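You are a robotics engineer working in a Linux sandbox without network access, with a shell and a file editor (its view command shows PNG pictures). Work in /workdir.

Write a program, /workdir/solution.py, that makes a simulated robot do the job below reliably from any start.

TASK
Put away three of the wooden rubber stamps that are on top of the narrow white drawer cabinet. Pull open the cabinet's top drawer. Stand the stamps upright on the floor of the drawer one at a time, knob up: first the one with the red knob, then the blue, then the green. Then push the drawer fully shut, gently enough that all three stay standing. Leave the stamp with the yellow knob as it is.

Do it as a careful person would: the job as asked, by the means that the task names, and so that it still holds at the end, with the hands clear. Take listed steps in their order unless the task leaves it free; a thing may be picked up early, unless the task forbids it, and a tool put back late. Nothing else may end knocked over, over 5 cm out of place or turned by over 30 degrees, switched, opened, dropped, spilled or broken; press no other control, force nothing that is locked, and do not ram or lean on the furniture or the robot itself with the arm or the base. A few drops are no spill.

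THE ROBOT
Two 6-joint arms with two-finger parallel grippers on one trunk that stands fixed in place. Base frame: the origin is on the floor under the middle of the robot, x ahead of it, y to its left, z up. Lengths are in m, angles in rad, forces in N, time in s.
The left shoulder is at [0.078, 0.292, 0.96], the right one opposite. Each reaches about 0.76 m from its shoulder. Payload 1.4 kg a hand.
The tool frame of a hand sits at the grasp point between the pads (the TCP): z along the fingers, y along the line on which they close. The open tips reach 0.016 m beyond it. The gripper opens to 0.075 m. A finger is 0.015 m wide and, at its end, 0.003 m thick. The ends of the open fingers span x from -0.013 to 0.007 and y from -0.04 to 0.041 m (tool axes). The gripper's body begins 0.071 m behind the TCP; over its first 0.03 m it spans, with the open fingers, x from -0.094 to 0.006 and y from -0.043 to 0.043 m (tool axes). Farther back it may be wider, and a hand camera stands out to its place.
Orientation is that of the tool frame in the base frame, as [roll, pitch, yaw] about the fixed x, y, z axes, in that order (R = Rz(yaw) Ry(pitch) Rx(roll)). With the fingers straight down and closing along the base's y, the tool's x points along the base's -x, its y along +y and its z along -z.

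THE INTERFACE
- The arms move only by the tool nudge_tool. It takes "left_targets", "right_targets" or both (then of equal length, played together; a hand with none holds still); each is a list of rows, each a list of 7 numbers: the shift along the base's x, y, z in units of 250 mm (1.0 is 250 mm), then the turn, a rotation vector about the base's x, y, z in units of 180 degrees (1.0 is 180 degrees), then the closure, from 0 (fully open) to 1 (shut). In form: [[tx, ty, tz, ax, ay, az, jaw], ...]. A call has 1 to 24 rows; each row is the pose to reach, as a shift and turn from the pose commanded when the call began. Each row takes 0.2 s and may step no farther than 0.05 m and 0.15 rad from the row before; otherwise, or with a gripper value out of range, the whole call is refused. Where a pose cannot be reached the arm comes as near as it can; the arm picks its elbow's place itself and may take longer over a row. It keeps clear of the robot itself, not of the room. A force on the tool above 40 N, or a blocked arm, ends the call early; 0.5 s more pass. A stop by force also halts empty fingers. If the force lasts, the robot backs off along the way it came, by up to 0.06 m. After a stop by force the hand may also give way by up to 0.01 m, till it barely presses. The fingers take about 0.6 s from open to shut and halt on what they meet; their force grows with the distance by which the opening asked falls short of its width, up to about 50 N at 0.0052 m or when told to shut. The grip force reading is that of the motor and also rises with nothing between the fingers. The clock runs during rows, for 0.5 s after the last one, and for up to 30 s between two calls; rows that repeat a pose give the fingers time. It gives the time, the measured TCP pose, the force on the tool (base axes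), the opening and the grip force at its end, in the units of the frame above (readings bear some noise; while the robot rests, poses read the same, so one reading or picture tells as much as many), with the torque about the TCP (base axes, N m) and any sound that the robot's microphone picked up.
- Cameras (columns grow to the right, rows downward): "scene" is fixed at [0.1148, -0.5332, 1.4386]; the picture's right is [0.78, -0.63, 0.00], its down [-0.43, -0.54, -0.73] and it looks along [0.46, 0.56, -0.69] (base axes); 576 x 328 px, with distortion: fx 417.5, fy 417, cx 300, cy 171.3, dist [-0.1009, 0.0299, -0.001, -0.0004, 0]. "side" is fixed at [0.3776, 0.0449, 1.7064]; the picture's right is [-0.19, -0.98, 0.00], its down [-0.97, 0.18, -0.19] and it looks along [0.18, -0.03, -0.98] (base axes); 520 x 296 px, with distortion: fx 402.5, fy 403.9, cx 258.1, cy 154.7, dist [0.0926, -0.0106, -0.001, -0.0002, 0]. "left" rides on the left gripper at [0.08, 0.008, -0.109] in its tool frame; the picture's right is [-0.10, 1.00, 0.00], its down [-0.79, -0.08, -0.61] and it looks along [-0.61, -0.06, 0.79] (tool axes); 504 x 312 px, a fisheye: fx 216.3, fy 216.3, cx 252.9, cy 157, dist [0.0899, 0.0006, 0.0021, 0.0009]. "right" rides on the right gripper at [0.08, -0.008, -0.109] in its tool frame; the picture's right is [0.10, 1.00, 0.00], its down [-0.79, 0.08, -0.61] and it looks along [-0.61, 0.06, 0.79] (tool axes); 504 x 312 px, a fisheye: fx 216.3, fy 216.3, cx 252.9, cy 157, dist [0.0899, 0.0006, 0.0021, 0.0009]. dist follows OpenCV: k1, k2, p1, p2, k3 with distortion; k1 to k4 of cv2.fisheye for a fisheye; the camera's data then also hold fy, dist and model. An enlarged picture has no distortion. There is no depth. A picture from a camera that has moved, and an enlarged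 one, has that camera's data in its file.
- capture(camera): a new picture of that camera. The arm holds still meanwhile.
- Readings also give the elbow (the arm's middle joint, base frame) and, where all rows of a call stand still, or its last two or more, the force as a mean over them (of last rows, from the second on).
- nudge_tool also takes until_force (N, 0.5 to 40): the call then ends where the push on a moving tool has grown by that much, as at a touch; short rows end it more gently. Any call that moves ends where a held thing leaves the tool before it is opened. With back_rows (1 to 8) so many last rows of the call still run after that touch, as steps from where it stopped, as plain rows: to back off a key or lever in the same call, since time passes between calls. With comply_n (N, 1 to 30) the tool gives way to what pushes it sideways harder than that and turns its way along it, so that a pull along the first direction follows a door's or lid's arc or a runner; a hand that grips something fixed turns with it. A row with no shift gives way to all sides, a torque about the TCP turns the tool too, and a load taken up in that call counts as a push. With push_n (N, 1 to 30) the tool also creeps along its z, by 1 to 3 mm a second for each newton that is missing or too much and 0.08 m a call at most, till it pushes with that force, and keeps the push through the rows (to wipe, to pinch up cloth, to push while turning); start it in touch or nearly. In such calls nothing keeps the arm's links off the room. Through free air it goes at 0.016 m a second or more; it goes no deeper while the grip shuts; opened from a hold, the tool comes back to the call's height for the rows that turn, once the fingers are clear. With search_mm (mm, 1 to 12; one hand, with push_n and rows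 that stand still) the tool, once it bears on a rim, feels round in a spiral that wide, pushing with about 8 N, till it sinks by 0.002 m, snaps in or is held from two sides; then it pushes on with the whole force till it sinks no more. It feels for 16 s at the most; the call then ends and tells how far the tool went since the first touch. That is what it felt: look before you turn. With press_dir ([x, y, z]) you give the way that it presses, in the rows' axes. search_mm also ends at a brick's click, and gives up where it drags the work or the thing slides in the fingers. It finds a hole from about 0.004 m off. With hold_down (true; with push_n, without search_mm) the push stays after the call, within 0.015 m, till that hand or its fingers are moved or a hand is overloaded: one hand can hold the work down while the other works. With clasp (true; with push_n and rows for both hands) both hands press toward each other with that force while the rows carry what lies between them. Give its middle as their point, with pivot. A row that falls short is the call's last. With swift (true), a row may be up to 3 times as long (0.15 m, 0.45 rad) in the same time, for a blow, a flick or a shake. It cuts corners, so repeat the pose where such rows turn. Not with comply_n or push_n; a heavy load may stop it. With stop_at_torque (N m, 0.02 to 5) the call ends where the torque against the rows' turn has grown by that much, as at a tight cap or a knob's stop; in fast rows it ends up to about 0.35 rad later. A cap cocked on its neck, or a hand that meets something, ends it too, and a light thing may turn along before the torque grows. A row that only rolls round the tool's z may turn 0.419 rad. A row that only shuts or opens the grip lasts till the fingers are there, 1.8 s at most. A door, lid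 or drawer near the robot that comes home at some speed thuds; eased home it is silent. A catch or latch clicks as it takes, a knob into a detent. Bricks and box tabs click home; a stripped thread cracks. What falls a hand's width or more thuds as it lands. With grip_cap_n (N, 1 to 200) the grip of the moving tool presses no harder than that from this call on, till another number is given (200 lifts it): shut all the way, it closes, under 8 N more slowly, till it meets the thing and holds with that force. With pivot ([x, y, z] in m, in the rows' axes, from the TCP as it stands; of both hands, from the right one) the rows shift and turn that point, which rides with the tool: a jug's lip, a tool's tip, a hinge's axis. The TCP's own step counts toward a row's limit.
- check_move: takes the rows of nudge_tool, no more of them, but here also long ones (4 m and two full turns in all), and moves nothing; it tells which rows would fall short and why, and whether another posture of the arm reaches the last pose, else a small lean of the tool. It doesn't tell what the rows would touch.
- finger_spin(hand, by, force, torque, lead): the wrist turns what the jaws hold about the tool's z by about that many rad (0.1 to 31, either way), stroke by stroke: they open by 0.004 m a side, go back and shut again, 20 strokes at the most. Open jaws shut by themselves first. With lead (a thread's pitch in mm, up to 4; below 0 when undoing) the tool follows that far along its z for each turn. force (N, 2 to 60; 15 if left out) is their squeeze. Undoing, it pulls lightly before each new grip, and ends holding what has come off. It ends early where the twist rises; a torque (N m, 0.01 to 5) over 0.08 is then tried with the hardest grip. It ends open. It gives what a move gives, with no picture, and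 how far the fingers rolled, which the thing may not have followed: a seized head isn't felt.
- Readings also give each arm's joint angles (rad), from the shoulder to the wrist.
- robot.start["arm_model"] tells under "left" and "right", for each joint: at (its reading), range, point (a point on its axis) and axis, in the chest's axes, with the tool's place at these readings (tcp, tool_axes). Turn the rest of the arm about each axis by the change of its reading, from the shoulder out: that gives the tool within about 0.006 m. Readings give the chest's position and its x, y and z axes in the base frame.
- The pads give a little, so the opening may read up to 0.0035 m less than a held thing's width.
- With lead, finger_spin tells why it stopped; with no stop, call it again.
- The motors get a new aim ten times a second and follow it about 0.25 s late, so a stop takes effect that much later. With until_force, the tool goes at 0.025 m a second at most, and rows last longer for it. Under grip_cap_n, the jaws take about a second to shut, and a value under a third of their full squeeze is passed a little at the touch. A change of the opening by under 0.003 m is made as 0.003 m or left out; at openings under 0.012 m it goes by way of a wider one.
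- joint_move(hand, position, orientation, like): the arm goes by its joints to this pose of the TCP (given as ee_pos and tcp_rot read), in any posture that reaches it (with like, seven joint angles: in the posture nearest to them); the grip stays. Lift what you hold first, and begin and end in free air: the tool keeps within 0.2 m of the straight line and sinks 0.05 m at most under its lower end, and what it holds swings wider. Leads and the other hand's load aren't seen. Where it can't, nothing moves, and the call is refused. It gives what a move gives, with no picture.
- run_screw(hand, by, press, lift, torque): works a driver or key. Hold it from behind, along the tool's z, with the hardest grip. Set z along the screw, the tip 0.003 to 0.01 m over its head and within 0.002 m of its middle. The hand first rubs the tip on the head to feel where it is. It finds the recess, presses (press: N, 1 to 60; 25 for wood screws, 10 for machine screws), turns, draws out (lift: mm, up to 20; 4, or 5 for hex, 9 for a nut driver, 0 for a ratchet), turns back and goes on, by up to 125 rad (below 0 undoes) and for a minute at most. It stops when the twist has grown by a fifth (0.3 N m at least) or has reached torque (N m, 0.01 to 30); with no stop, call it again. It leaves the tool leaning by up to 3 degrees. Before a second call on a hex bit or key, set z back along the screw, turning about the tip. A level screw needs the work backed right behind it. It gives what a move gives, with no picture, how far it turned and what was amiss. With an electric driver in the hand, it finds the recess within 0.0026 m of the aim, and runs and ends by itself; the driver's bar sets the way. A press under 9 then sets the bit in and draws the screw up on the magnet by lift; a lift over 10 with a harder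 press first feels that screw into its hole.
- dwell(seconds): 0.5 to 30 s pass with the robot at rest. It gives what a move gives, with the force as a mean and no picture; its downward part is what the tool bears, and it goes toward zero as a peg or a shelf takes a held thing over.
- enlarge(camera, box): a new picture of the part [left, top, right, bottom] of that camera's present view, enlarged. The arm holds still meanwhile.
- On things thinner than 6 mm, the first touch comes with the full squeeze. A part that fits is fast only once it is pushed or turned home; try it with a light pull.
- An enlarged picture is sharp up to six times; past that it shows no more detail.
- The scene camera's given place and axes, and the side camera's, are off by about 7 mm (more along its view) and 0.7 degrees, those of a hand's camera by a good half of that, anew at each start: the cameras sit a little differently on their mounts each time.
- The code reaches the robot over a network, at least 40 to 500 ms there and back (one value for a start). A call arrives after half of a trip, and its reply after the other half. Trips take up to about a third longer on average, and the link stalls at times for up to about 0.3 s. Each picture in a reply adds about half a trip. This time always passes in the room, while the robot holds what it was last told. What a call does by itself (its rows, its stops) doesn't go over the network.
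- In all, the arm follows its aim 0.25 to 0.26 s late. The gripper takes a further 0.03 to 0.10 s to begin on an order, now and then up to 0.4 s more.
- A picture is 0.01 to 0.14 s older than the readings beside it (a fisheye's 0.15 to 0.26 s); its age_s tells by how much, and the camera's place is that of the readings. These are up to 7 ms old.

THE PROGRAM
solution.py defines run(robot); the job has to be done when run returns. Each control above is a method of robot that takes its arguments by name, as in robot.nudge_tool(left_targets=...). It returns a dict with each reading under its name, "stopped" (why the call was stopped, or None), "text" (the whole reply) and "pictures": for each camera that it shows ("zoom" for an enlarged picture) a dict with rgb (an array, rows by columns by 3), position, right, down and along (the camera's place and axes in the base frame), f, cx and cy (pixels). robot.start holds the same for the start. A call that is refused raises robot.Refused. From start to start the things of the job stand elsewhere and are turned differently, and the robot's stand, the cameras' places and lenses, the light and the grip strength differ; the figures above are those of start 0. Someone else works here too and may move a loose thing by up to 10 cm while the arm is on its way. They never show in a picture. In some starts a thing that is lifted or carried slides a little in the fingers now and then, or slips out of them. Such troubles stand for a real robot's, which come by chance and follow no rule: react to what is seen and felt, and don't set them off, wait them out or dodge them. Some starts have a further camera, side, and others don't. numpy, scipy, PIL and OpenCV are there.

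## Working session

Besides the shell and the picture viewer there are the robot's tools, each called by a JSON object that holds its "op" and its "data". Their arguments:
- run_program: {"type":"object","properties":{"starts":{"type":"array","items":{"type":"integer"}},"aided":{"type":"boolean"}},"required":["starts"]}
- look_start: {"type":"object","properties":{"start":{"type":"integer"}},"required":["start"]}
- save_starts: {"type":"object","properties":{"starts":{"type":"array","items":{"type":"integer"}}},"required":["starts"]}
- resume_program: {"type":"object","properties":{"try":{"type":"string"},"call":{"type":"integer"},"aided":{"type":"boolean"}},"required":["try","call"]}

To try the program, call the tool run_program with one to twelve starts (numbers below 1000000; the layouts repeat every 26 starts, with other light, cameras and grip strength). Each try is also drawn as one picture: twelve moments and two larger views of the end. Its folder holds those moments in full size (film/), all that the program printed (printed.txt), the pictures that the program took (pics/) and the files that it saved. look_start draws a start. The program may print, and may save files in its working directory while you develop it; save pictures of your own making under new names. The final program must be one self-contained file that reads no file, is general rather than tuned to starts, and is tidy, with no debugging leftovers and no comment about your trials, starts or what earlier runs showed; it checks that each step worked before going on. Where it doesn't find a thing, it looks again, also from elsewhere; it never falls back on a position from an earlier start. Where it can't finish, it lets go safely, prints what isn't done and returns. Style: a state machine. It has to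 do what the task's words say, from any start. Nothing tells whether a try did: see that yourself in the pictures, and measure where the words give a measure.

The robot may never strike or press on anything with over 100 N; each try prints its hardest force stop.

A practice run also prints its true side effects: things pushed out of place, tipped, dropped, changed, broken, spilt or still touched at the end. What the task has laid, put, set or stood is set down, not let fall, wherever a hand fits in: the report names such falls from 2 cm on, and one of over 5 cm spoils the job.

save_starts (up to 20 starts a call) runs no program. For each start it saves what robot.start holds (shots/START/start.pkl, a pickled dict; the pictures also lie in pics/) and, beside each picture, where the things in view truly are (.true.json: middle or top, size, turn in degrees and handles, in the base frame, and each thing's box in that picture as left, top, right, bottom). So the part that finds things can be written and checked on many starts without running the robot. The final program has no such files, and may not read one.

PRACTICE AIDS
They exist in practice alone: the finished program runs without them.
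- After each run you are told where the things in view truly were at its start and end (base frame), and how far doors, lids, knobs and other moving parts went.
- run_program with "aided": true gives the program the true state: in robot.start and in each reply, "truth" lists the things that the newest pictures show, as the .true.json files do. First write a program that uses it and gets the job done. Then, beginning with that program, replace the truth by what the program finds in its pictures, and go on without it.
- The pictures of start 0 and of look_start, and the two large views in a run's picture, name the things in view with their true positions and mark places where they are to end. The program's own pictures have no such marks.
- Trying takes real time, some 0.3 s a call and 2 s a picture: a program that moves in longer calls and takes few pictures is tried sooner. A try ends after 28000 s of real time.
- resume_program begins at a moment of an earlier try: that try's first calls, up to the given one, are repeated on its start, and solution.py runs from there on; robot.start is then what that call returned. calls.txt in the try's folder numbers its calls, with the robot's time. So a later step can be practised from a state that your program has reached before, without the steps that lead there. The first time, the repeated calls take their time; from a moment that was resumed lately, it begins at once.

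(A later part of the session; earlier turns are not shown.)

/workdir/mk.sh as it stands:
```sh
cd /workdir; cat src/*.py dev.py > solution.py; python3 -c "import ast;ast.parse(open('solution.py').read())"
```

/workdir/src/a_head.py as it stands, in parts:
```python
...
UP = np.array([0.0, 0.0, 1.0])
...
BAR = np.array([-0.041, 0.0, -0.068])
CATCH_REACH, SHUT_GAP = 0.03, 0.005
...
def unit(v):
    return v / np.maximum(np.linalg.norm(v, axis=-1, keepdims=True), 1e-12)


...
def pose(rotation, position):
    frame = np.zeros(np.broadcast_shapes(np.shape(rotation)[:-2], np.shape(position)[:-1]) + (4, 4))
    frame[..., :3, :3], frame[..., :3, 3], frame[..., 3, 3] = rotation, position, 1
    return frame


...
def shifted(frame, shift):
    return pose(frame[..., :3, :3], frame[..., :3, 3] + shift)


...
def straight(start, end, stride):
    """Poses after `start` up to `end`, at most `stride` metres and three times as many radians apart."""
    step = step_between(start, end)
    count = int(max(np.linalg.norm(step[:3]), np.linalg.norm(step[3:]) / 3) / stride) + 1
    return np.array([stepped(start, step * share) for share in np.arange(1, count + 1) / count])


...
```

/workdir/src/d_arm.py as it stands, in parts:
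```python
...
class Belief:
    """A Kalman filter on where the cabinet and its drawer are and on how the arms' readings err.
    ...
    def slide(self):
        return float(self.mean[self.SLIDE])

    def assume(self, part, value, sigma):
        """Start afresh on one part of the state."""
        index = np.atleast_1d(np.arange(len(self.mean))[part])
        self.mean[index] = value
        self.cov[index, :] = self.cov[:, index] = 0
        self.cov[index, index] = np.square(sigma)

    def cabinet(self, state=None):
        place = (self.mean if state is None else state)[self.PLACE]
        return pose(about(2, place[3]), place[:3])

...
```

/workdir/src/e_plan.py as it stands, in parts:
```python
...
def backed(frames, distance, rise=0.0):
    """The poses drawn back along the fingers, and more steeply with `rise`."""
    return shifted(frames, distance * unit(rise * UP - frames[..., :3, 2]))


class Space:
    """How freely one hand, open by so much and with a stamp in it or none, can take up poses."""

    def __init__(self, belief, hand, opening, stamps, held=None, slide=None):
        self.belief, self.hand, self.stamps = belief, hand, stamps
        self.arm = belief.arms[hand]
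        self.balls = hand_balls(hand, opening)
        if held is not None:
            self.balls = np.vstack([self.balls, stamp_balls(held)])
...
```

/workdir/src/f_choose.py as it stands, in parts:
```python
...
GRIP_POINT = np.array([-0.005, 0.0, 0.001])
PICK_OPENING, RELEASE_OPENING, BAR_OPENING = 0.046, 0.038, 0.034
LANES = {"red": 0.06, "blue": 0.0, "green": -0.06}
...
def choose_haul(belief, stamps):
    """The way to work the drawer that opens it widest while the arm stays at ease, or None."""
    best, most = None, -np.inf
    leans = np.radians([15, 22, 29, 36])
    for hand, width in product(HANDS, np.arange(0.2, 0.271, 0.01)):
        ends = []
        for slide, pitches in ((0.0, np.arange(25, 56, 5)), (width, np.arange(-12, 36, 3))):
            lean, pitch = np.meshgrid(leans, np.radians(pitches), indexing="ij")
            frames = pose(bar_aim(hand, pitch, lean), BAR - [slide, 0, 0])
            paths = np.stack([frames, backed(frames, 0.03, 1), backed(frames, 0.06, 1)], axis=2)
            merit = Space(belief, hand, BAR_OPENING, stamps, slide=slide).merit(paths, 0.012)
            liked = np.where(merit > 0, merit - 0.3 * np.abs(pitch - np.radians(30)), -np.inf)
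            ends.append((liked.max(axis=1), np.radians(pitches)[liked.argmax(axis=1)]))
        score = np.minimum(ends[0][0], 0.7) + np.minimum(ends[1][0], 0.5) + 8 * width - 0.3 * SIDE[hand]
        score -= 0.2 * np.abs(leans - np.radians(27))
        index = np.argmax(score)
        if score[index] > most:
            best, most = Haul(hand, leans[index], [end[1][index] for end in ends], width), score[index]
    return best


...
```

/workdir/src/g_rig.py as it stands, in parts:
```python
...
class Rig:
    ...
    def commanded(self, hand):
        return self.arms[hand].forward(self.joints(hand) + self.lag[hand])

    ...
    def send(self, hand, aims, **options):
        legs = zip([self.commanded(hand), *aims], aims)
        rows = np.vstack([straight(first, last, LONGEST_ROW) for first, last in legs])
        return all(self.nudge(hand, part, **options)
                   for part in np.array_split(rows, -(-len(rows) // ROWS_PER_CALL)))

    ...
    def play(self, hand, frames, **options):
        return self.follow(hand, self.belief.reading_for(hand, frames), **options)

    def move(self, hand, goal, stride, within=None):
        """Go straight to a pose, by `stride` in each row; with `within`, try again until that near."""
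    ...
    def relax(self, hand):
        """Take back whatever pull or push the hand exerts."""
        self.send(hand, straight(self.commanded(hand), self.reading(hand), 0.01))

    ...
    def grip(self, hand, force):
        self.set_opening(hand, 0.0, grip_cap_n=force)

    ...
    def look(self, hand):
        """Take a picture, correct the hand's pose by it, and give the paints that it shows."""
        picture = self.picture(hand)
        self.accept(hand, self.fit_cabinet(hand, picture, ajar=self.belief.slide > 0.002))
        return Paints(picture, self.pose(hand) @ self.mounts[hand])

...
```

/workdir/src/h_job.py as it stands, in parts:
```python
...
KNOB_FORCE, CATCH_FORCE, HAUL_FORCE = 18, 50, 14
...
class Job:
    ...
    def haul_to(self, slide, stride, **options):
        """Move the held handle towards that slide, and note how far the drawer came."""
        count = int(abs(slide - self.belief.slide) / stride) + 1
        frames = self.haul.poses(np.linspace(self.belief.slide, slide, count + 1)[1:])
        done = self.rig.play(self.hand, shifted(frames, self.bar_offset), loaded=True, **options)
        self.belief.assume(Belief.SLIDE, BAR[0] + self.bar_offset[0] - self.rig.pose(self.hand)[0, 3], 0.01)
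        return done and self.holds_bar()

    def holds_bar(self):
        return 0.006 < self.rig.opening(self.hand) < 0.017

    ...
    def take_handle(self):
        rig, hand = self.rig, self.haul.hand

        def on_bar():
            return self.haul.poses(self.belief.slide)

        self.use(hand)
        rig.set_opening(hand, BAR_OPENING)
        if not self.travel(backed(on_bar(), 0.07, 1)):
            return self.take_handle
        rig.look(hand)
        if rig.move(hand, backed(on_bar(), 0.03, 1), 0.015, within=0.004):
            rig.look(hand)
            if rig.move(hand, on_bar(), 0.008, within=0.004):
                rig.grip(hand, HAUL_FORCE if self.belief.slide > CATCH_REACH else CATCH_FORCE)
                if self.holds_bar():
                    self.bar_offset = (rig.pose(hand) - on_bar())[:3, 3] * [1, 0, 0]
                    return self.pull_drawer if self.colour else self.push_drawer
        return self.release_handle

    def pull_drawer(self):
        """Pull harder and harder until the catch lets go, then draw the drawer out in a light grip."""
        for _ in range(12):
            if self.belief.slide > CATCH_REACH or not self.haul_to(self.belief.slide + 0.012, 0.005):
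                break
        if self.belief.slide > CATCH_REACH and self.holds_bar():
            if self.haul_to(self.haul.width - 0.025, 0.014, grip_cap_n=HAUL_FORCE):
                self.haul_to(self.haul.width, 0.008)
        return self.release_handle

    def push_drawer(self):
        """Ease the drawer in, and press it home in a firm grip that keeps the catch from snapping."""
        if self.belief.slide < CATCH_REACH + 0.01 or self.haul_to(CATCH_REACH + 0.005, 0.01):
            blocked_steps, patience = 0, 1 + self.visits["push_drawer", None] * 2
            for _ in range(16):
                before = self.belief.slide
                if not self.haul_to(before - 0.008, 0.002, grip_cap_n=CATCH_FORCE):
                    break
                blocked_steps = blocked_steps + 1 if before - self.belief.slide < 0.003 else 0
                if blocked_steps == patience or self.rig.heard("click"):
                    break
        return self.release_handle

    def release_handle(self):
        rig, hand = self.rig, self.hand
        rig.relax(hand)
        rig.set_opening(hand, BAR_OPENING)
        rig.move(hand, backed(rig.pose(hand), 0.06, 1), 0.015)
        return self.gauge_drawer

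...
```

{"op": "run_program", "data": {"starts": [19,15,0]}}

```text
start 19: the program ran to its end; ended at 29 s after 19 calls; force stops 0; side effects: cabinet drawer6 is still touched; picture: runs/014_start19/film.png
truly, at the start (base frame, m): top drawer middle [0.715, 0.03, 0.537], slid to 0.0 (shut 0.0, open 0.315); thanks stamp middle [0.64, 0.069, 0.648], turned -156.0 degrees; for you stamp middle [0.66, 0.004, 0.648], turned -30.0 degrees; hello stamp middle [0.669, -0.086, 0.648], turned 74.0 degrees; green-backed scouring sponge middle [0.53, 0.275, 0.756]; wooden gift tag middle [0.41, 0.405, 0.741], turned -85.0 degrees; paint brush middle [0.58, 0.346, 0.745], turned 3.0 degrees; wooden plaque middle [0.54, 0.435, 0.743], turned -86.0 degrees; wooden gift tag middle [0.415, 0.5, 0.741], turned -96.0 degrees; paint pot lid middle [0.67, 0.285, 0.776], turned -90.0 degrees; paint pot middle [0.67, 0.285, 0.76], turned -90.0 degrees
truly, at the end (base frame, m): top drawer middle [0.714, 0.03, 0.537], slid to 0.0002 (shut 0.0, open 0.315); thanks stamp middle [0.64, 0.069, 0.648], turned -156.0 degrees; for you stamp middle [0.66, 0.004, 0.648], turned -30.0 degrees; hello stamp middle [0.669, -0.086, 0.648], turned 74.0 degrees; second drawer middle [0.715, 0.03, 0.441], slid to 0.0 (shut 0.0, open 0.315); congrats stamp middle [0.76, 0.03, 0.648], turned -90.0 degrees; wooden gift tag middle [0.41, 0.405, 0.741], turned -85.0 degrees; third drawer middle [0.715, 0.03, 0.345], slid to 0.0 (shut 0.0, open 0.315); wooden gift tag middle [0.415, 0.5, 0.741], turned -96.0 degrees; green-backed scouring sponge middle [0.53, 0.275, 0.756]; wooden plaque middle [0.54, 0.435, 0.743], turned -86.0 degrees; paint brush middle [0.58, 0.346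, 0.745], turned 3.0 degrees; fourth drawer middle [0.715, 0.03, 0.249], slid to 0.0 (shut 0.0, open 0.315); paint pot middle [0.67, 0.285, 0.76], turned -90.0 degrees; paint pot lid middle [0.67, 0.285, 0.776], turned -90.0 degrees; paper folding stick middle [0.435, 0.625, 0.743], turned -4.0 degrees
truly, parts that move: top drawer slides from 0 (shut) to 315 (open) mm: 0 at the start, 0 to 1 on the way, 0.2 at the end; second drawer slides from 0 (shut) to 315 (open) mm: 0 at the start, 0 to 0 on the way, 0 at the end; third drawer slides from 0 (shut) to 315 (open) mm: 0 at the start, 0 to 0 on the way, 0 at the end; fourth drawer slides from 0 (shut) to 315 (open) mm: 0 at the start, 0 to 0 on the way, 0 at the end
Stopped: experiment.

start 15: the program ran to its end; ended at 32 s after 20 calls; force stops 0; side effects: cabinet drawer6 is still touched; picture: runs/014_start15/film.png
truly, at the start (base frame, m): top drawer middle [0.665, 0.03, 0.537], slid to 0.0 (shut 0.0, open 0.315); thanks stamp middle [0.585, 0.113, 0.648], turned 80.0 degrees; for you stamp middle [0.599, 0.05, 0.648], turned 42.0 degrees; hello stamp middle [0.641, -0.089, 0.648], turned -170.0 degrees; green-backed scouring sponge middle [0.48, 0.275, 0.756]; wooden gift tag middle [0.36, 0.405, 0.741], turned -85.0 degrees; paint brush middle [0.53, 0.346, 0.745], turned 3.0 degrees; paint pot lid middle [0.62, 0.285, 0.776], turned -90.0 degrees; wooden plaque middle [0.49, 0.435, 0.743], turned -86.0 degrees; paint pot middle [0.62, 0.285, 0.76], turned -90.0 degrees; wooden gift tag middle [0.365, 0.5, 0.741], turned -96.0 degrees; rinsing jar middle [0.72, 0.285, 0.782], turned -90.0 degrees; eraser middle [0.5, 0.56, 0.745], turned -22.0 degrees; gold ink pad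 lid middle [0.69, 0.417, 0.755], turned to -0.0 degrees (shut 0.0, open 120.0); gold ink pad middle [0.694, 0.417, 0.746], turned -90.0 degrees; paper folding stick middle [0.385, 0.625, 0.743], turned -4.0 degrees
truly, at the end (base frame, m): top drawer middle [0.665, 0.03, 0.537], slid to 0.0001 (shut 0.0, open 0.315); thanks stamp middle [0.585, 0.113, 0.648], turned 80.0 degrees; for you stamp middle [0.599, 0.05, 0.648], turned 42.0 degrees; hello stamp middle [0.641, -0.089, 0.648], turned -170.0 degrees; second drawer middle [0.665, 0.03, 0.441], slid to 0.0 (shut 0.0, open 0.315); congrats stamp middle [0.708, 0.03, 0.648], turned -90.0 degrees; wooden gift tag middle [0.36, 0.405, 0.741], turned -85.0 degrees; green-backed scouring sponge middle [0.48, 0.275, 0.756]; third drawer middle [0.665, 0.03, 0.345], slid to 0.0 (shut 0.0, open 0.315); wooden gift tag middle [0.365, 0.5, 0.741], turned -96.0 degrees; wooden plaque middle [0.49, 0.435, 0.743], turned -86.0 degrees; paint brush middle [0.53, 0.346, 0.745], turned 3.0 degrees; fourth drawer middle [0.665, 0.03, 0.249], slid to 0.0 (shut 0.0, open 0.315); paint pot lid middle [0.62, 0.285, 0.776], turned -90.0 degrees; paint pot middle [0.62, 0.285, 0.76], turned -90.0 degrees; eraser middle [0.5, 0.56, 0.745], turned -22.0 degrees
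truly, parts that move: top drawer slides from 0 (shut) to 315 (open) mm: 0 at the start, 0 to 1.1 on the way, 0.1 at the end; gold ink pad lid turns from 0 (shut) to 120 (open) degrees: -0 at the start, -0 to -0 on the way, -0 at the end; second drawer slides from 0 (shut) to 315 (open) mm: 0 at the start, 0 to 0 on the way, 0 at the end; third drawer slides from 0 (shut) to 315 (open) mm: 0 at the start, 0 to 0 on the way, 0 at the end; fourth drawer slides from 0 (shut) to 315 (open) mm: 0 at the start, 0 to 0 on the way, 0 at the end
Stopped: experiment.

start 0: the program ran to its end; ended at 36 s after 19 calls; force stops 0; side effects: cabinet drawer6 is still touched; picture: runs/014_start0/film.png
truly, at the start (base frame, m): top drawer middle [0.765, -0.02, 0.537], slid to 0.0 (shut 0.0, open 0.315); thanks stamp middle [0.733, 0.088, 0.648], turned -155.0 degrees; for you stamp middle [0.681, -0.015, 0.648], turned 4.0 degrees; hello stamp middle [0.701, -0.087, 0.648], turned -146.0 degrees; green-backed scouring sponge middle [0.58, 0.225, 0.756]; wooden gift tag middle [0.46, 0.355, 0.741], turned -85.0 degrees; paint brush middle [0.63, 0.296, 0.745], turned 3.0 degrees; wooden gift tag middle [0.465, 0.45, 0.741], turned -96.0 degrees; wooden plaque middle [0.59, 0.385, 0.743], turned -86.0 degrees; paint pot lid middle [0.72, 0.235, 0.776], turned -90.0 degrees; paint pot middle [0.72, 0.235, 0.76], turned -90.0 degrees
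truly, at the end (base frame, m): top drawer middle [0.764, -0.02, 0.537], slid to 0.0003 (shut 0.0, open 0.315); thanks stamp middle [0.733, 0.088, 0.648], turned -155.0 degrees; for you stamp middle [0.681, -0.015, 0.648], turned 4.0 degrees; hello stamp middle [0.701, -0.087, 0.648], turned -146.0 degrees; second drawer middle [0.765, -0.02, 0.441], slid to 0.0 (shut 0.0, open 0.315); wooden gift tag middle [0.46, 0.355, 0.741], turned -85.0 degrees; third drawer middle [0.765, -0.02, 0.345], slid to 0.0 (shut 0.0, open 0.315); wooden gift tag middle [0.465, 0.45, 0.741], turned -96.0 degrees; congrats stamp middle [0.873, -0.02, 0.648], turned -90.0 degrees; green-backed scouring sponge middle [0.58, 0.225, 0.756]; wooden plaque middle [0.59, 0.385, 0.743], turned -86.0 degrees; fourth drawer middle [0.765, -0.02, 0.249], slid to 0.0 (shut 0.0, open 0.315); paint pot middle [0.72, 0.235, 0.76], turned -90.0 degrees; paper folding stick middle [0.485, 0.575, 0.743], turned -4.0 degrees; paint pot lid middle [0.72, 0.235, 0.776], turned -90.0 degrees; paint brush middle [0.63, 0.296, 0.745], turned 3.0 degrees
truly, parts that move: top drawer slides from 0 (shut) to 315 (open) mm: 0 at the start, 0 to 0.3 on the way, 0.3 at the end; second drawer slides from 0 (shut) to 315 (open) mm: 0 at the start, 0 to 0 on the way, 0 at the end; third drawer slides from 0 (shut) to 315 (open) mm: 0 at the start, 0 to 0 on the way, 0 at the end; fourth drawer slides from 0 (shut) to 315 (open) mm: 0 at the start, 0 to 0 on the way, 0 at the end
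Stopped: experiment.
```

```bash
cd /workdir; for r in runs/014*; do echo $r; grep -B2 -A30 "== take_handle" $r/log.txt | tail -n +12 | cut -c1-170; done
```

```text
runs/014_start0
      miss [-1.6 -0.5 -2.9] [-0.3  0.5 -0. ]
   14 t27.9 r n2 d[0.0 0.0 0.0] at[-38.5 0.1 -67.4] F[-2 -2  4] w0.0119 c21 {'grip_cap_n': 50} 
   15 t29.4 r n3 d[-24.8 -3.9 -23.7] at[-40.1 0.3 -68.1] F[-7 -6  9] w0.0119 c22  
   bear 6 [ 0.6  1.2  0.8  3.8 -1.1  0.7] [0.29, -0.16, 0.26] 0.0015826685439942964 None
   16 t31.0 r n3 d[-17.2 -2.8 -14.0] at[-40.6 0.5 -68.4] F[-11  -8  14] w0.0119 c21  
   bear 9 [ 1.   1.5  1.7  5.7 -1.6  1.3] [0.42, -0.23, 0.34] 0.0020433503670907044 None
   17 t32.6 r n3 d[-16.5 -3.2 -12.7] at[-41.5 0.3 -68.7] F[-5 -6 13] w0.0119 c22  
   bear 12 [ 1.3  2.2  2.2  7.5 -2.4  1.6] [0.43, -0.26, 0.34] 0.0029880291667812517 None
   18 t34.6 r n3 d[-17.9 -4.8 -12.0] at[-38.9 0.6 -66.6] F[ 6  4 -6] w0.0119 c18  STOP stopped in row 3 (right hand): the arm was blocked (hand on something outside); the
   bear 15 [0. 0. 0. 0. 0. 0.] [-0.07, -0.04, -0.07] 0.00036608292429536615 None
   19 t35.7 r n1 d[-0.0 -0.0 -0.0] at[-38.7 0.2 -66.6] F[ 6  2 -6] w0.0119 c21  
runs/014_start15
   14 t23.5 r n1 d[5.0 -0.2 10.8] at[-43.2 -0.8 -71.0] F[ 2  2 -3] w0.0338 c18  
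      miss [-2.2 -0.8 -3.0] [-0.3  0.5  0.2]
   15 t24.8 r n2 d[0.0 0.0 0.0] at[-39.2 0.3 -68.8] F[0 2 0] w0.0114 c24 {'grip_cap_n': 50} 
   16 t26.1 r n3 d[-35.8 -12.4 -28.6] at[-42.6 2.7 -70.7] F[4 1 0] w0.0114 c27  
   bear 6 [ 0.7  0.6  1.2  5.  -1.4  0.9] [0.39, -0.2, -0.23] 0.003454575342842034 None
   17 t27.4 r n3 d[-21.6 -4.0 -12.1] at[-45.4 2.9 -71.7] F[8 2 0] w0.0114 c27  
   bear 9 [ 1.5  1.3  1.4  7.5 -2.6  1.4] [0.22, -0.1, -0.33] 0.0062182004472662936 None
   18 t28.7 r n3 d[-21.2 -7.2 -10.1] at[-46.8 3.9 -72.6] F[11  4  0] w0.0114 c25  
   bear 12 [ 2.   1.5  2.5 10.1 -3.5  2. ] [0.12, -0.01, -0.29] 0.007608831668839695 None
   19 t30.5 r n3 d[-19.9 -6.6 -9.0] at[-41.2 2.1 -69.6] F[-2 -2  3] w0.0114 c18  STOP stopped in row 3 (right hand): the arm was blocked (hand on something outside); the 
   bear 15 [0. 0. 0. 0. 0. 0.] [0.23, -0.32, 0.03] 0.00206092359697492 None
   20 t31.4 r n1 d[0.0 -0.0 0.0] at[-41.2 2.0 -69.6] F[-2 -3  2] w0.0114 c24  
runs/014_start19
      miss [0.3 0.2 0.1] [ 0.   0.1 -0.1]
   14 t22.7 r n2 d[0.0 0.0 0.0] at[-40.6 -0.0 -68.4] F[-1 -2  3] w0.0121 c25 {'grip_cap_n': 50} 
   15 t24.1 r n3 d[-31.3 -2.4 -19.7] at[-42.7 1.3 -69.4] F[ 0 -3  2] w0.0121 c27  
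   bear 6 [ 0.9  0.7  1.7  3.8 -1.9  0.8] [0.14, -0.15, -0.04] 0.0020627836754769507 None
   16 t25.3 r n3 d[-21.2 -2.2 -12.8] at[-44.2 2.1 -69.7] F[6 1 0] w0.0121 c27  
   bear 9 [ 1.4  1.3  2.5  5.9 -3.2  1.2] [0.11, -0.01, 0.01] 0.0035421598411063543 None
   17 t26.5 r n3 d[-21.4 -3.8 -10.7] at[-46.4 2.2 -70.7] F[ 8 -1  0] w0.0121 c27  
   bear 12 [ 2.   1.7  2.6  8.9 -4.3  2. ] [0.06, -0.07, 0.02] 0.005811984750813778 None
   18 t28.2 r n3 d[-23.0 -5.6 -10.2] at[-41.6 0.7 -68.0] F[-2 -2  2] w0.0121 c20  STOP stopped in row 3 (right hand): the arm was blocked (hand on something outside); the
   bear 15 [0. 0. 0. 0. 0. 0.] [0.16, -0.35, -0.04] 0.0009540854493098952 None
   19 t29.0 r n1 d[0.0 0.0 0.0] at[-41.5 0.6 -68.0] F[-2 -2  1] w0.0121 c25  
```

```bash
cd /workdir; sed -n 9,48p runs/013_start21/log.txt | cut -c1-260; grep -A40 "== take_handle None" runs/013_start21/log.txt | cut -c1-150
```

```text
   seen b:[61.0 13.3 45.5] ax[ 0. -0.  1.] m0.95 s2.7 g:[24.3 -80.4 45.4] ax[ 0. -0.  1.] m0.96 s2.3 r:[38.3 72.7 45.4] ax[-0.  0.  1.] m0.96 s2.7 y:[198.9 51.4 45.3] ax[ 0.   -0.01  1.  ] m0.84 s4.0
== take_handle red right Haul(hand='right', lean=np.float64(0.6283185307179586), pitches=[np.float64(0.7853981633974483), np.float64(0.4188790204786391)], width=np.float64(0.2700000000000001))
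   8 t18.7 r n2 d[0.0 0.0 0.0] at[-99.8 -26.0 191.9] F[-4 -2  2] w0.0339 c163  
   9 t22.7 r n16 d[35.3 -1.0 -194.8] at[-60.8 -28.2 -7.9] F[-6 -3  5] w0.0339 c36  
      miss [2.8 -5.0 -1.9] [0.3 0.1 0.2]
   10 LOOK r ok=True sup0.61 n327 ch[2.2 0.7 3.5 0.0] [-0.  -0.2 -0.1] slide0.000
   11 t25.0 r n3 d[8.0 17.5 -40.0] at[-48.2 -10.6 -40.1] F[-6 -5  6] w0.0339 c23  
      miss [2.5 -0.7 1.3] [ 0.5 -0.5  0.3]
   12 LOOK r ok=True sup0.67 n240 ch[3.2 0.1 -1.7 0.0] [-0.  0. -0.] slide0.000
   13 t27.0 r n4 d[3.8 10.4 -27.2] at[-43.5 -11.1 -41.8] F[ 5  3 -4] w0.0339 c18  STOP stopped in row 3 (right hand): the force on the tool passed its limit at 52 N (the readings are from after the stop); the commanded pose is now the measured one
      miss [-2.5 -11.1 26.2] [-0.1  1.2 -0.8]
== release_handle red right 
   14 t28.0 r n1 d[0.0 -0.0 -0.0] at[-43.9 -10.7 -41.9] F[-1  0  2] w0.0339 c19  
   15 t29.8 r n5 d[-16.9 -18.5 60.6] at[-65.5 -30.7 7.4] F[ 4  3 -5] w0.0339 c41  
      miss [-2.4 -0.4 -4.1] [-0.1 -0.3  0.2]
== gauge_drawer red right 
   16 LOOK r ok=True sup0.60 n371 ch[-1.2 -0.4 -0.4 -7.6] [-0.1  0.2  0.1] slide-0.003
== take_handle red right Haul(hand='right', lean=np.float64(0.6283185307179586), pitches=[np.float64(0.7853981633974483), np.float64(0.4188790204786391)], width=np.float64(0.2700000000000001))
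   17 t31.6 r n1 d[-0.9 7.0 -23.8] at[-60.8 -23.1 1.1] F[-5 -3  6] w0.0339 c36  
      miss [2.8 0.1 7.0] [ 0.3 -1.2  0.1]
   18 LOOK r ok=True sup0.55 n324 ch[1.6 -0.0 0.7 0.0] [-0.1 -0.1 -0.1] slide0.000
   19 t34.0 r n4 d[8.0 12.9 -43.3] at[-50.8 -9.0 -42.1] F[-7 -5  8] w0.0339 c26  
      miss [-0.1 0.9 -0.7] [ 0.1 -0.6  0.4]
   20 LOOK r ok=True sup0.74 n240 ch[0.5 0.8 -0.2 0.0] [-0.1  0.  -0.1] slide0.000
   21 t36.4 r n4 d[7.5 7.6 -29.0] at[-42.5 1.7 -70.3] F[-8 -4  8] w0.0339 c17  
      miss [-1.5 1.7 -2.3] [-0.1 -0.   0.1]
   22 t38.2 r n2 d[0.0 0.0 0.0] at[-40.4 1.7 -68.2] F[-3 -2  3] w0.0117 c23 {'grip_cap_n': 50} 
== pull_drawer red right 
   23 t39.6 r n3 d[-5.6 3.5 12.5] at[-48.3 2.2 -66.5] F[ 15  10 -16] w0.0115 c31  
   24 t41.0 r n3 d[-10.8 -2.2 0.3] at[-61.2 1.5 -66.8] F[ 8  5 -9] w0.0115 c36  
   25 t42.5 r n3 d[-11.5 -0.2 0.5] at[-73.8 1.3 -67.0] F[ 6  4 -8] w0.0115 c36  
   26 t46.5 r n16 d[-213.0 -0.2 -1.2] at[-281.6 1.6 -65.4] F[ 4  2 -6] w0.0126 c35 {'grip_cap_n': 14} 
   27 t48.1 r n4 d[-27.4 -0.7 -1.2] at[-307.6 1.6 -65.4] F[ 4  3 -8] w0.0123 c23  
== release_handle red right 
   28 t49.1 r n1 d[4.8 3.5 -4.3] at[-307.7 1.3 -65.8] F[-2 -2  7] w0.0123 c23  
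   29 t50.5 r n2 d[0.0 0.0 0.0] at[-307.5 1.8 -65.7] F[-1 -1  4] w0.0343 c15  
   30 t52.3 r n5 d[-9.0 -17.1 60.5] at[-322.2 -19.2 -15.6] F[ 1  1 -4] w0.0343 c12  
      miss [-3.6 -1.9 -5.8] [-0.4  0.5  0.3]
== gauge_drawer red right 
   31 LOOK r ok=True sup0.93 n143 ch[-0.0 -0.6 0.2 -2.6] [-0.5  0.1  0.3] slide0.265
== take_handle None right Haul(hand='right', lean=np.float64(0.6283185307179586), pitches=[np.float64(0.7853981633974483), np.float64(0.41887902047863
   105 t187.7 r n2 d[0.0 0.0 0.0] at[-133.0 -67.8 57.1] F[-2 -1  0] w0.0355 c87  
   106 t191.8 r n15 d[-194.7 40.9 -62.7] at[-320.8 -25.9 -4.6] F[1 1 2] w0.0355 c19  
      miss [-1.9 -3.8 -1.8] [-0.2  0.3 -0.3]
   107 LOOK r ok=True sup0.86 n151 ch[0.8 0.4 0.7 0.7] [-0.3  0.1  0.3] slide0.266
   108 t193.9 r n3 d[9.2 15.7 -37.0] at[-313.6 -9.5 -40.0] F[ 0 -1  3] w0.0355 c22  
      miss [-1.2 0.0 -0.0] [-0.  -0.1  0.4]
   109 LOOK r ok=True sup0.92 n107 ch[0.6 -0.8 0.5 0.1] [-0.1  0.1 -0.2] slide0.266
   110 t196.2 r n4 d[4.9 9.9 -29.1] at[-306.3 0.9 -66.7] F[-1  0  5] w0.0355 c15  
      miss [0.8 0.9 1.3] [ 0.4  0.  -0. ]
   111 t199.1 r n2 d[0.0 0.0 0.0] at[-306.5 0.2 -68.0] F[ 0 -2  4] w0.0122 c26 {'grip_cap_n': 14} 
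== push_drawer None right 
   112 t204.7 r n24 d[231.5 -2.5 -2.5] at[-77.5 -1.7 -69.1] F[-10  -6  11] w0.0118 c1  
   113 t206.5 r n5 d[6.6 0.6 -0.8] at[-70.5 -1.6 -69.0] F[-7 -4  7] w0.0115 c0 {'grip_cap_n': 50} 
   114 t208.3 r n5 d[7.2 1.0 0.0] at[-62.4 -1.3 -68.8] F[-8 -2  8] w0.0115 c0 {'grip_cap_n': 50} 
   115 t210.1 r n5 d[7.6 1.0 0.4] at[-53.6 -0.9 -69.0] F[-4 -1  3] w0.0115 c0 {'grip_cap_n': 50} 
   116 t211.9 r n5 d[8.0 0.8 0.9] at[-45.3 0.3 -68.2] F[ 3  3 -1] w0.0115 c0 {'grip_cap_n': 50} 
   117 t213.7 r n5 d[8.2 -0.6 0.1] at[-40.3 -0.3 -69.3] F[-24 -14  22] w0.0117 c0 {'grip_cap_n': 50}  heard: click
== release_handle None right 
   118 t214.9 r n2 d[1.6 -0.6 5.6] at[-39.9 0.3 -68.5] F[-3 -2  2] w0.0115 c0  
   119 t217.2 r n2 d[0.0 0.0 0.0] at[-39.8 -0.1 -68.6] F[ 0  0 -1] w0.0336 c0  
   120 t218.8 r n4 d[-15.0 -18.8 61.8] at[-58.6 -20.0 -16.4] F[ 6  4 -7] w0.0336 c16  
      miss [0.2 0.1 -1.0] [-0.5 -0.3  0.2]
== gauge_drawer None right 
   121 LOOK r ok=True sup0.66 n366 ch[1.6 0.3 -1.3 -7.3] [-0.1  0.3  0.1] slide-0.002
== finish None right 
   122 t223.7 r n16 d[-84.0 -38.5 263.0] at[-140.3 -58.5 265.9] F[-4 -2 -1] w0.0336 c220  
      miss [-0.3 1.5 5.9] [-0.2 -0.7  0.4]
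   123 t226.7 r n11 d[-180.2 -305.3 71.1] at[-318.8 -364.7 328.5] F[ 3  0 -1] w0.0336   
```

```bash
cd /workdir; python3 - <<'E'
import re
def sub(f,a,b,n=1):
    s=open(f).read(); assert s.count(a)>=1,(f,a); open(f,'w').write(s.replace(a,b) if n==0 else s.replace(a,b,n))
sub('src/e_plan.py','''class Space:''','''def off_bar(frames, distance):
    """The poses drawn back from the handle's bar: along the fingers until they are clear, then upward."""
    along = min(distance, 0.028)
    return shifted(frames, (distance - along) * UP - along * unit(frames[..., :3, 2] * [1, 0, 1]))


class Space:''')
sub('src/f_choose.py',"backed(frames, 0.03, 1), backed(frames, 0.06, 1)]","off_bar(frames, 0.03), off_bar(frames, 0.06)]")
sub('src/f_choose.py',"0.046, 0.038, 0.034","0.046, 0.038, 0.036")
sub('src/h_job.py',"backed(on_bar(), 0.07, 1)","off_bar(on_bar(), 0.07)")
sub('src/h_job.py','''        if rig.move(hand, backed(on_bar(), 0.03, 1), 0.015, within=0.004):
            rig.look(hand)
            if rig.move(hand, on_bar(), 0.008, within=0.004):
                rig.grip(hand, HAUL_FORCE if self.belief.slide > CATCH_REACH else CATCH_FORCE)
                if self.holds_bar():
                    self.bar_offset = (rig.pose(hand) - on_bar())[:3, 3] * [1, 0, 0]
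                    return self.pull_drawer if self.colour else self.push_drawer
        return self.release_handle
''','''        if not rig.move(hand, off_bar(on_bar(), 0.032), 0.015):
            return self.release_handle
        rig.look(hand)
        if not (rig.reach(hand, off_bar(on_bar(), 0.028), 0.004) and rig.move(hand, on_bar(), 0.007, 0.004)):
            return self.release_handle
        rig.grip(hand, HAUL_FORCE if self.belief.slide > CATCH_REACH else CATCH_FORCE)
        if not self.holds_bar():
            return self.release_handle
        self.bar_offset = (rig.pose(hand) - on_bar())[:3, 3] * [1, 0, 0]
        return self.pull_drawer if self.colour else self.push_drawer
''')
sub('src/h_job.py',"rig.reach(hand, off_bar(on_bar(), 0.028), 0.004) and rig.move(hand, on_bar(), 0.007, 0.004)","all(rig.move(hand, off_bar(on_bar(), gap), 0.007, within=0.004) for gap in (0.026, 0.0))")
sub('src/h_job.py',"if not (all(rig.move(hand, off_bar(on_bar(), gap), 0.007, within=0.004) for gap in (0.026, 0.0))):","if not all(rig.move(hand, off_bar(on_bar(), gap), 0.007, within=0.004) for gap in (0.026, 0.0)):")
sub('src/h_job.py','''        done = self.rig.play(self.hand, shifted(frames, self.bar_offset), loaded=True, **options)
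        self.belief.assume(Belief.SLIDE, BAR[0] + self.bar_offset[0] - self.rig.pose(self.hand)[0, 3], 0.01)
        return done and self.holds_bar()
''','''        return self.hauled(self.rig.play(self.hand, shifted(frames, self.bar_offset), loaded=True, **options))

    def tug(self, shift, **options):
        """Lead the hand that holds the handle on by a short way, whether the drawer follows or not."""
        start = self.rig.commanded(self.hand)
        rows = straight(start, shifted(start, self.belief.cabinet()[:3, :3] @ shift), 0.0025)
        return self.hauled(self.rig.send(self.hand, rows, loaded=True, **options))

    def hauled(self, done):
        self.belief.assume(Belief.SLIDE, BAR[0] + self.bar_offset[0] - self.rig.pose(self.hand)[0, 3], 0.01)
        return done and self.holds_bar()
''')
sub('src/h_job.py','''"""Move the held handle towards that slide, and note how far the drawer came."""''','''"""Move the held handle towards that slide."""''')
sub('src/h_job.py','''not self.haul_to(self.belief.slide + 0.012, 0.005):
                break
        if self.belief.slide > CATCH_REACH and self.holds_bar():
''','''not self.tug([-0.011, 0, -0.002]):
                break
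        if self.belief.slide > CATCH_REACH and self.holds_bar():
            self.rig.relax(self.hand)
''')
sub('src/h_job.py','''                if not self.haul_to(before - 0.008, 0.002, grip_cap_n=CATCH_FORCE):
                    break
                blocked_steps = blocked_steps + 1 if before - self.belief.slide < 0.003 else 0
''','''                step = 0.008 if before > 0.012 else 0.004
                if not self.tug([step, 0, 0], grip_cap_n=CATCH_FORCE):
                    break
                blocked_steps = blocked_steps + 1 if before - self.belief.slide < step / 3 else 0
''')
sub('src/h_job.py','''        rig.move(hand, backed(rig.pose(hand), 0.06, 1), 0.015)
        return self.gauge_drawer''','''        rig.play(hand, np.array([off_bar(rig.pose(hand), gap) for gap in np.linspace(0.01, 0.07, 7)]))
        return self.gauge_drawer''')
E
sh mk.sh; cat summ.py | head -20
```

```text
import json,glob,pickle,sys
import numpy as np
for s in range(40):
    th={}
    for f in glob.glob(f'shots/{s}/pics/*.true.json'):
        for t in json.load(open(f))['things']:
            th.setdefault(t['name'],t)
    d=pickle.load(open(f'shots/{s}/start.pkl','rb'))
    dr=th.get('top drawer')
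    print(s,list(d['pictures']),'dr',dr['centre'],dr['handles'],dr['axis'],dr['shut_open'],dr['now'], 'chest',d['chest position'],d['chest axes'][0])
    print('     ',[(n[:5],t['centre'],t['yaw'],t['size']) for n,t in th.items() if 'stamp' in n])
    print('     ',d['left_ee_pos'],d['right_ee_pos'],d['pictures']['scene']['position'], d['pictures'].get('side',{}).get('position'))
```

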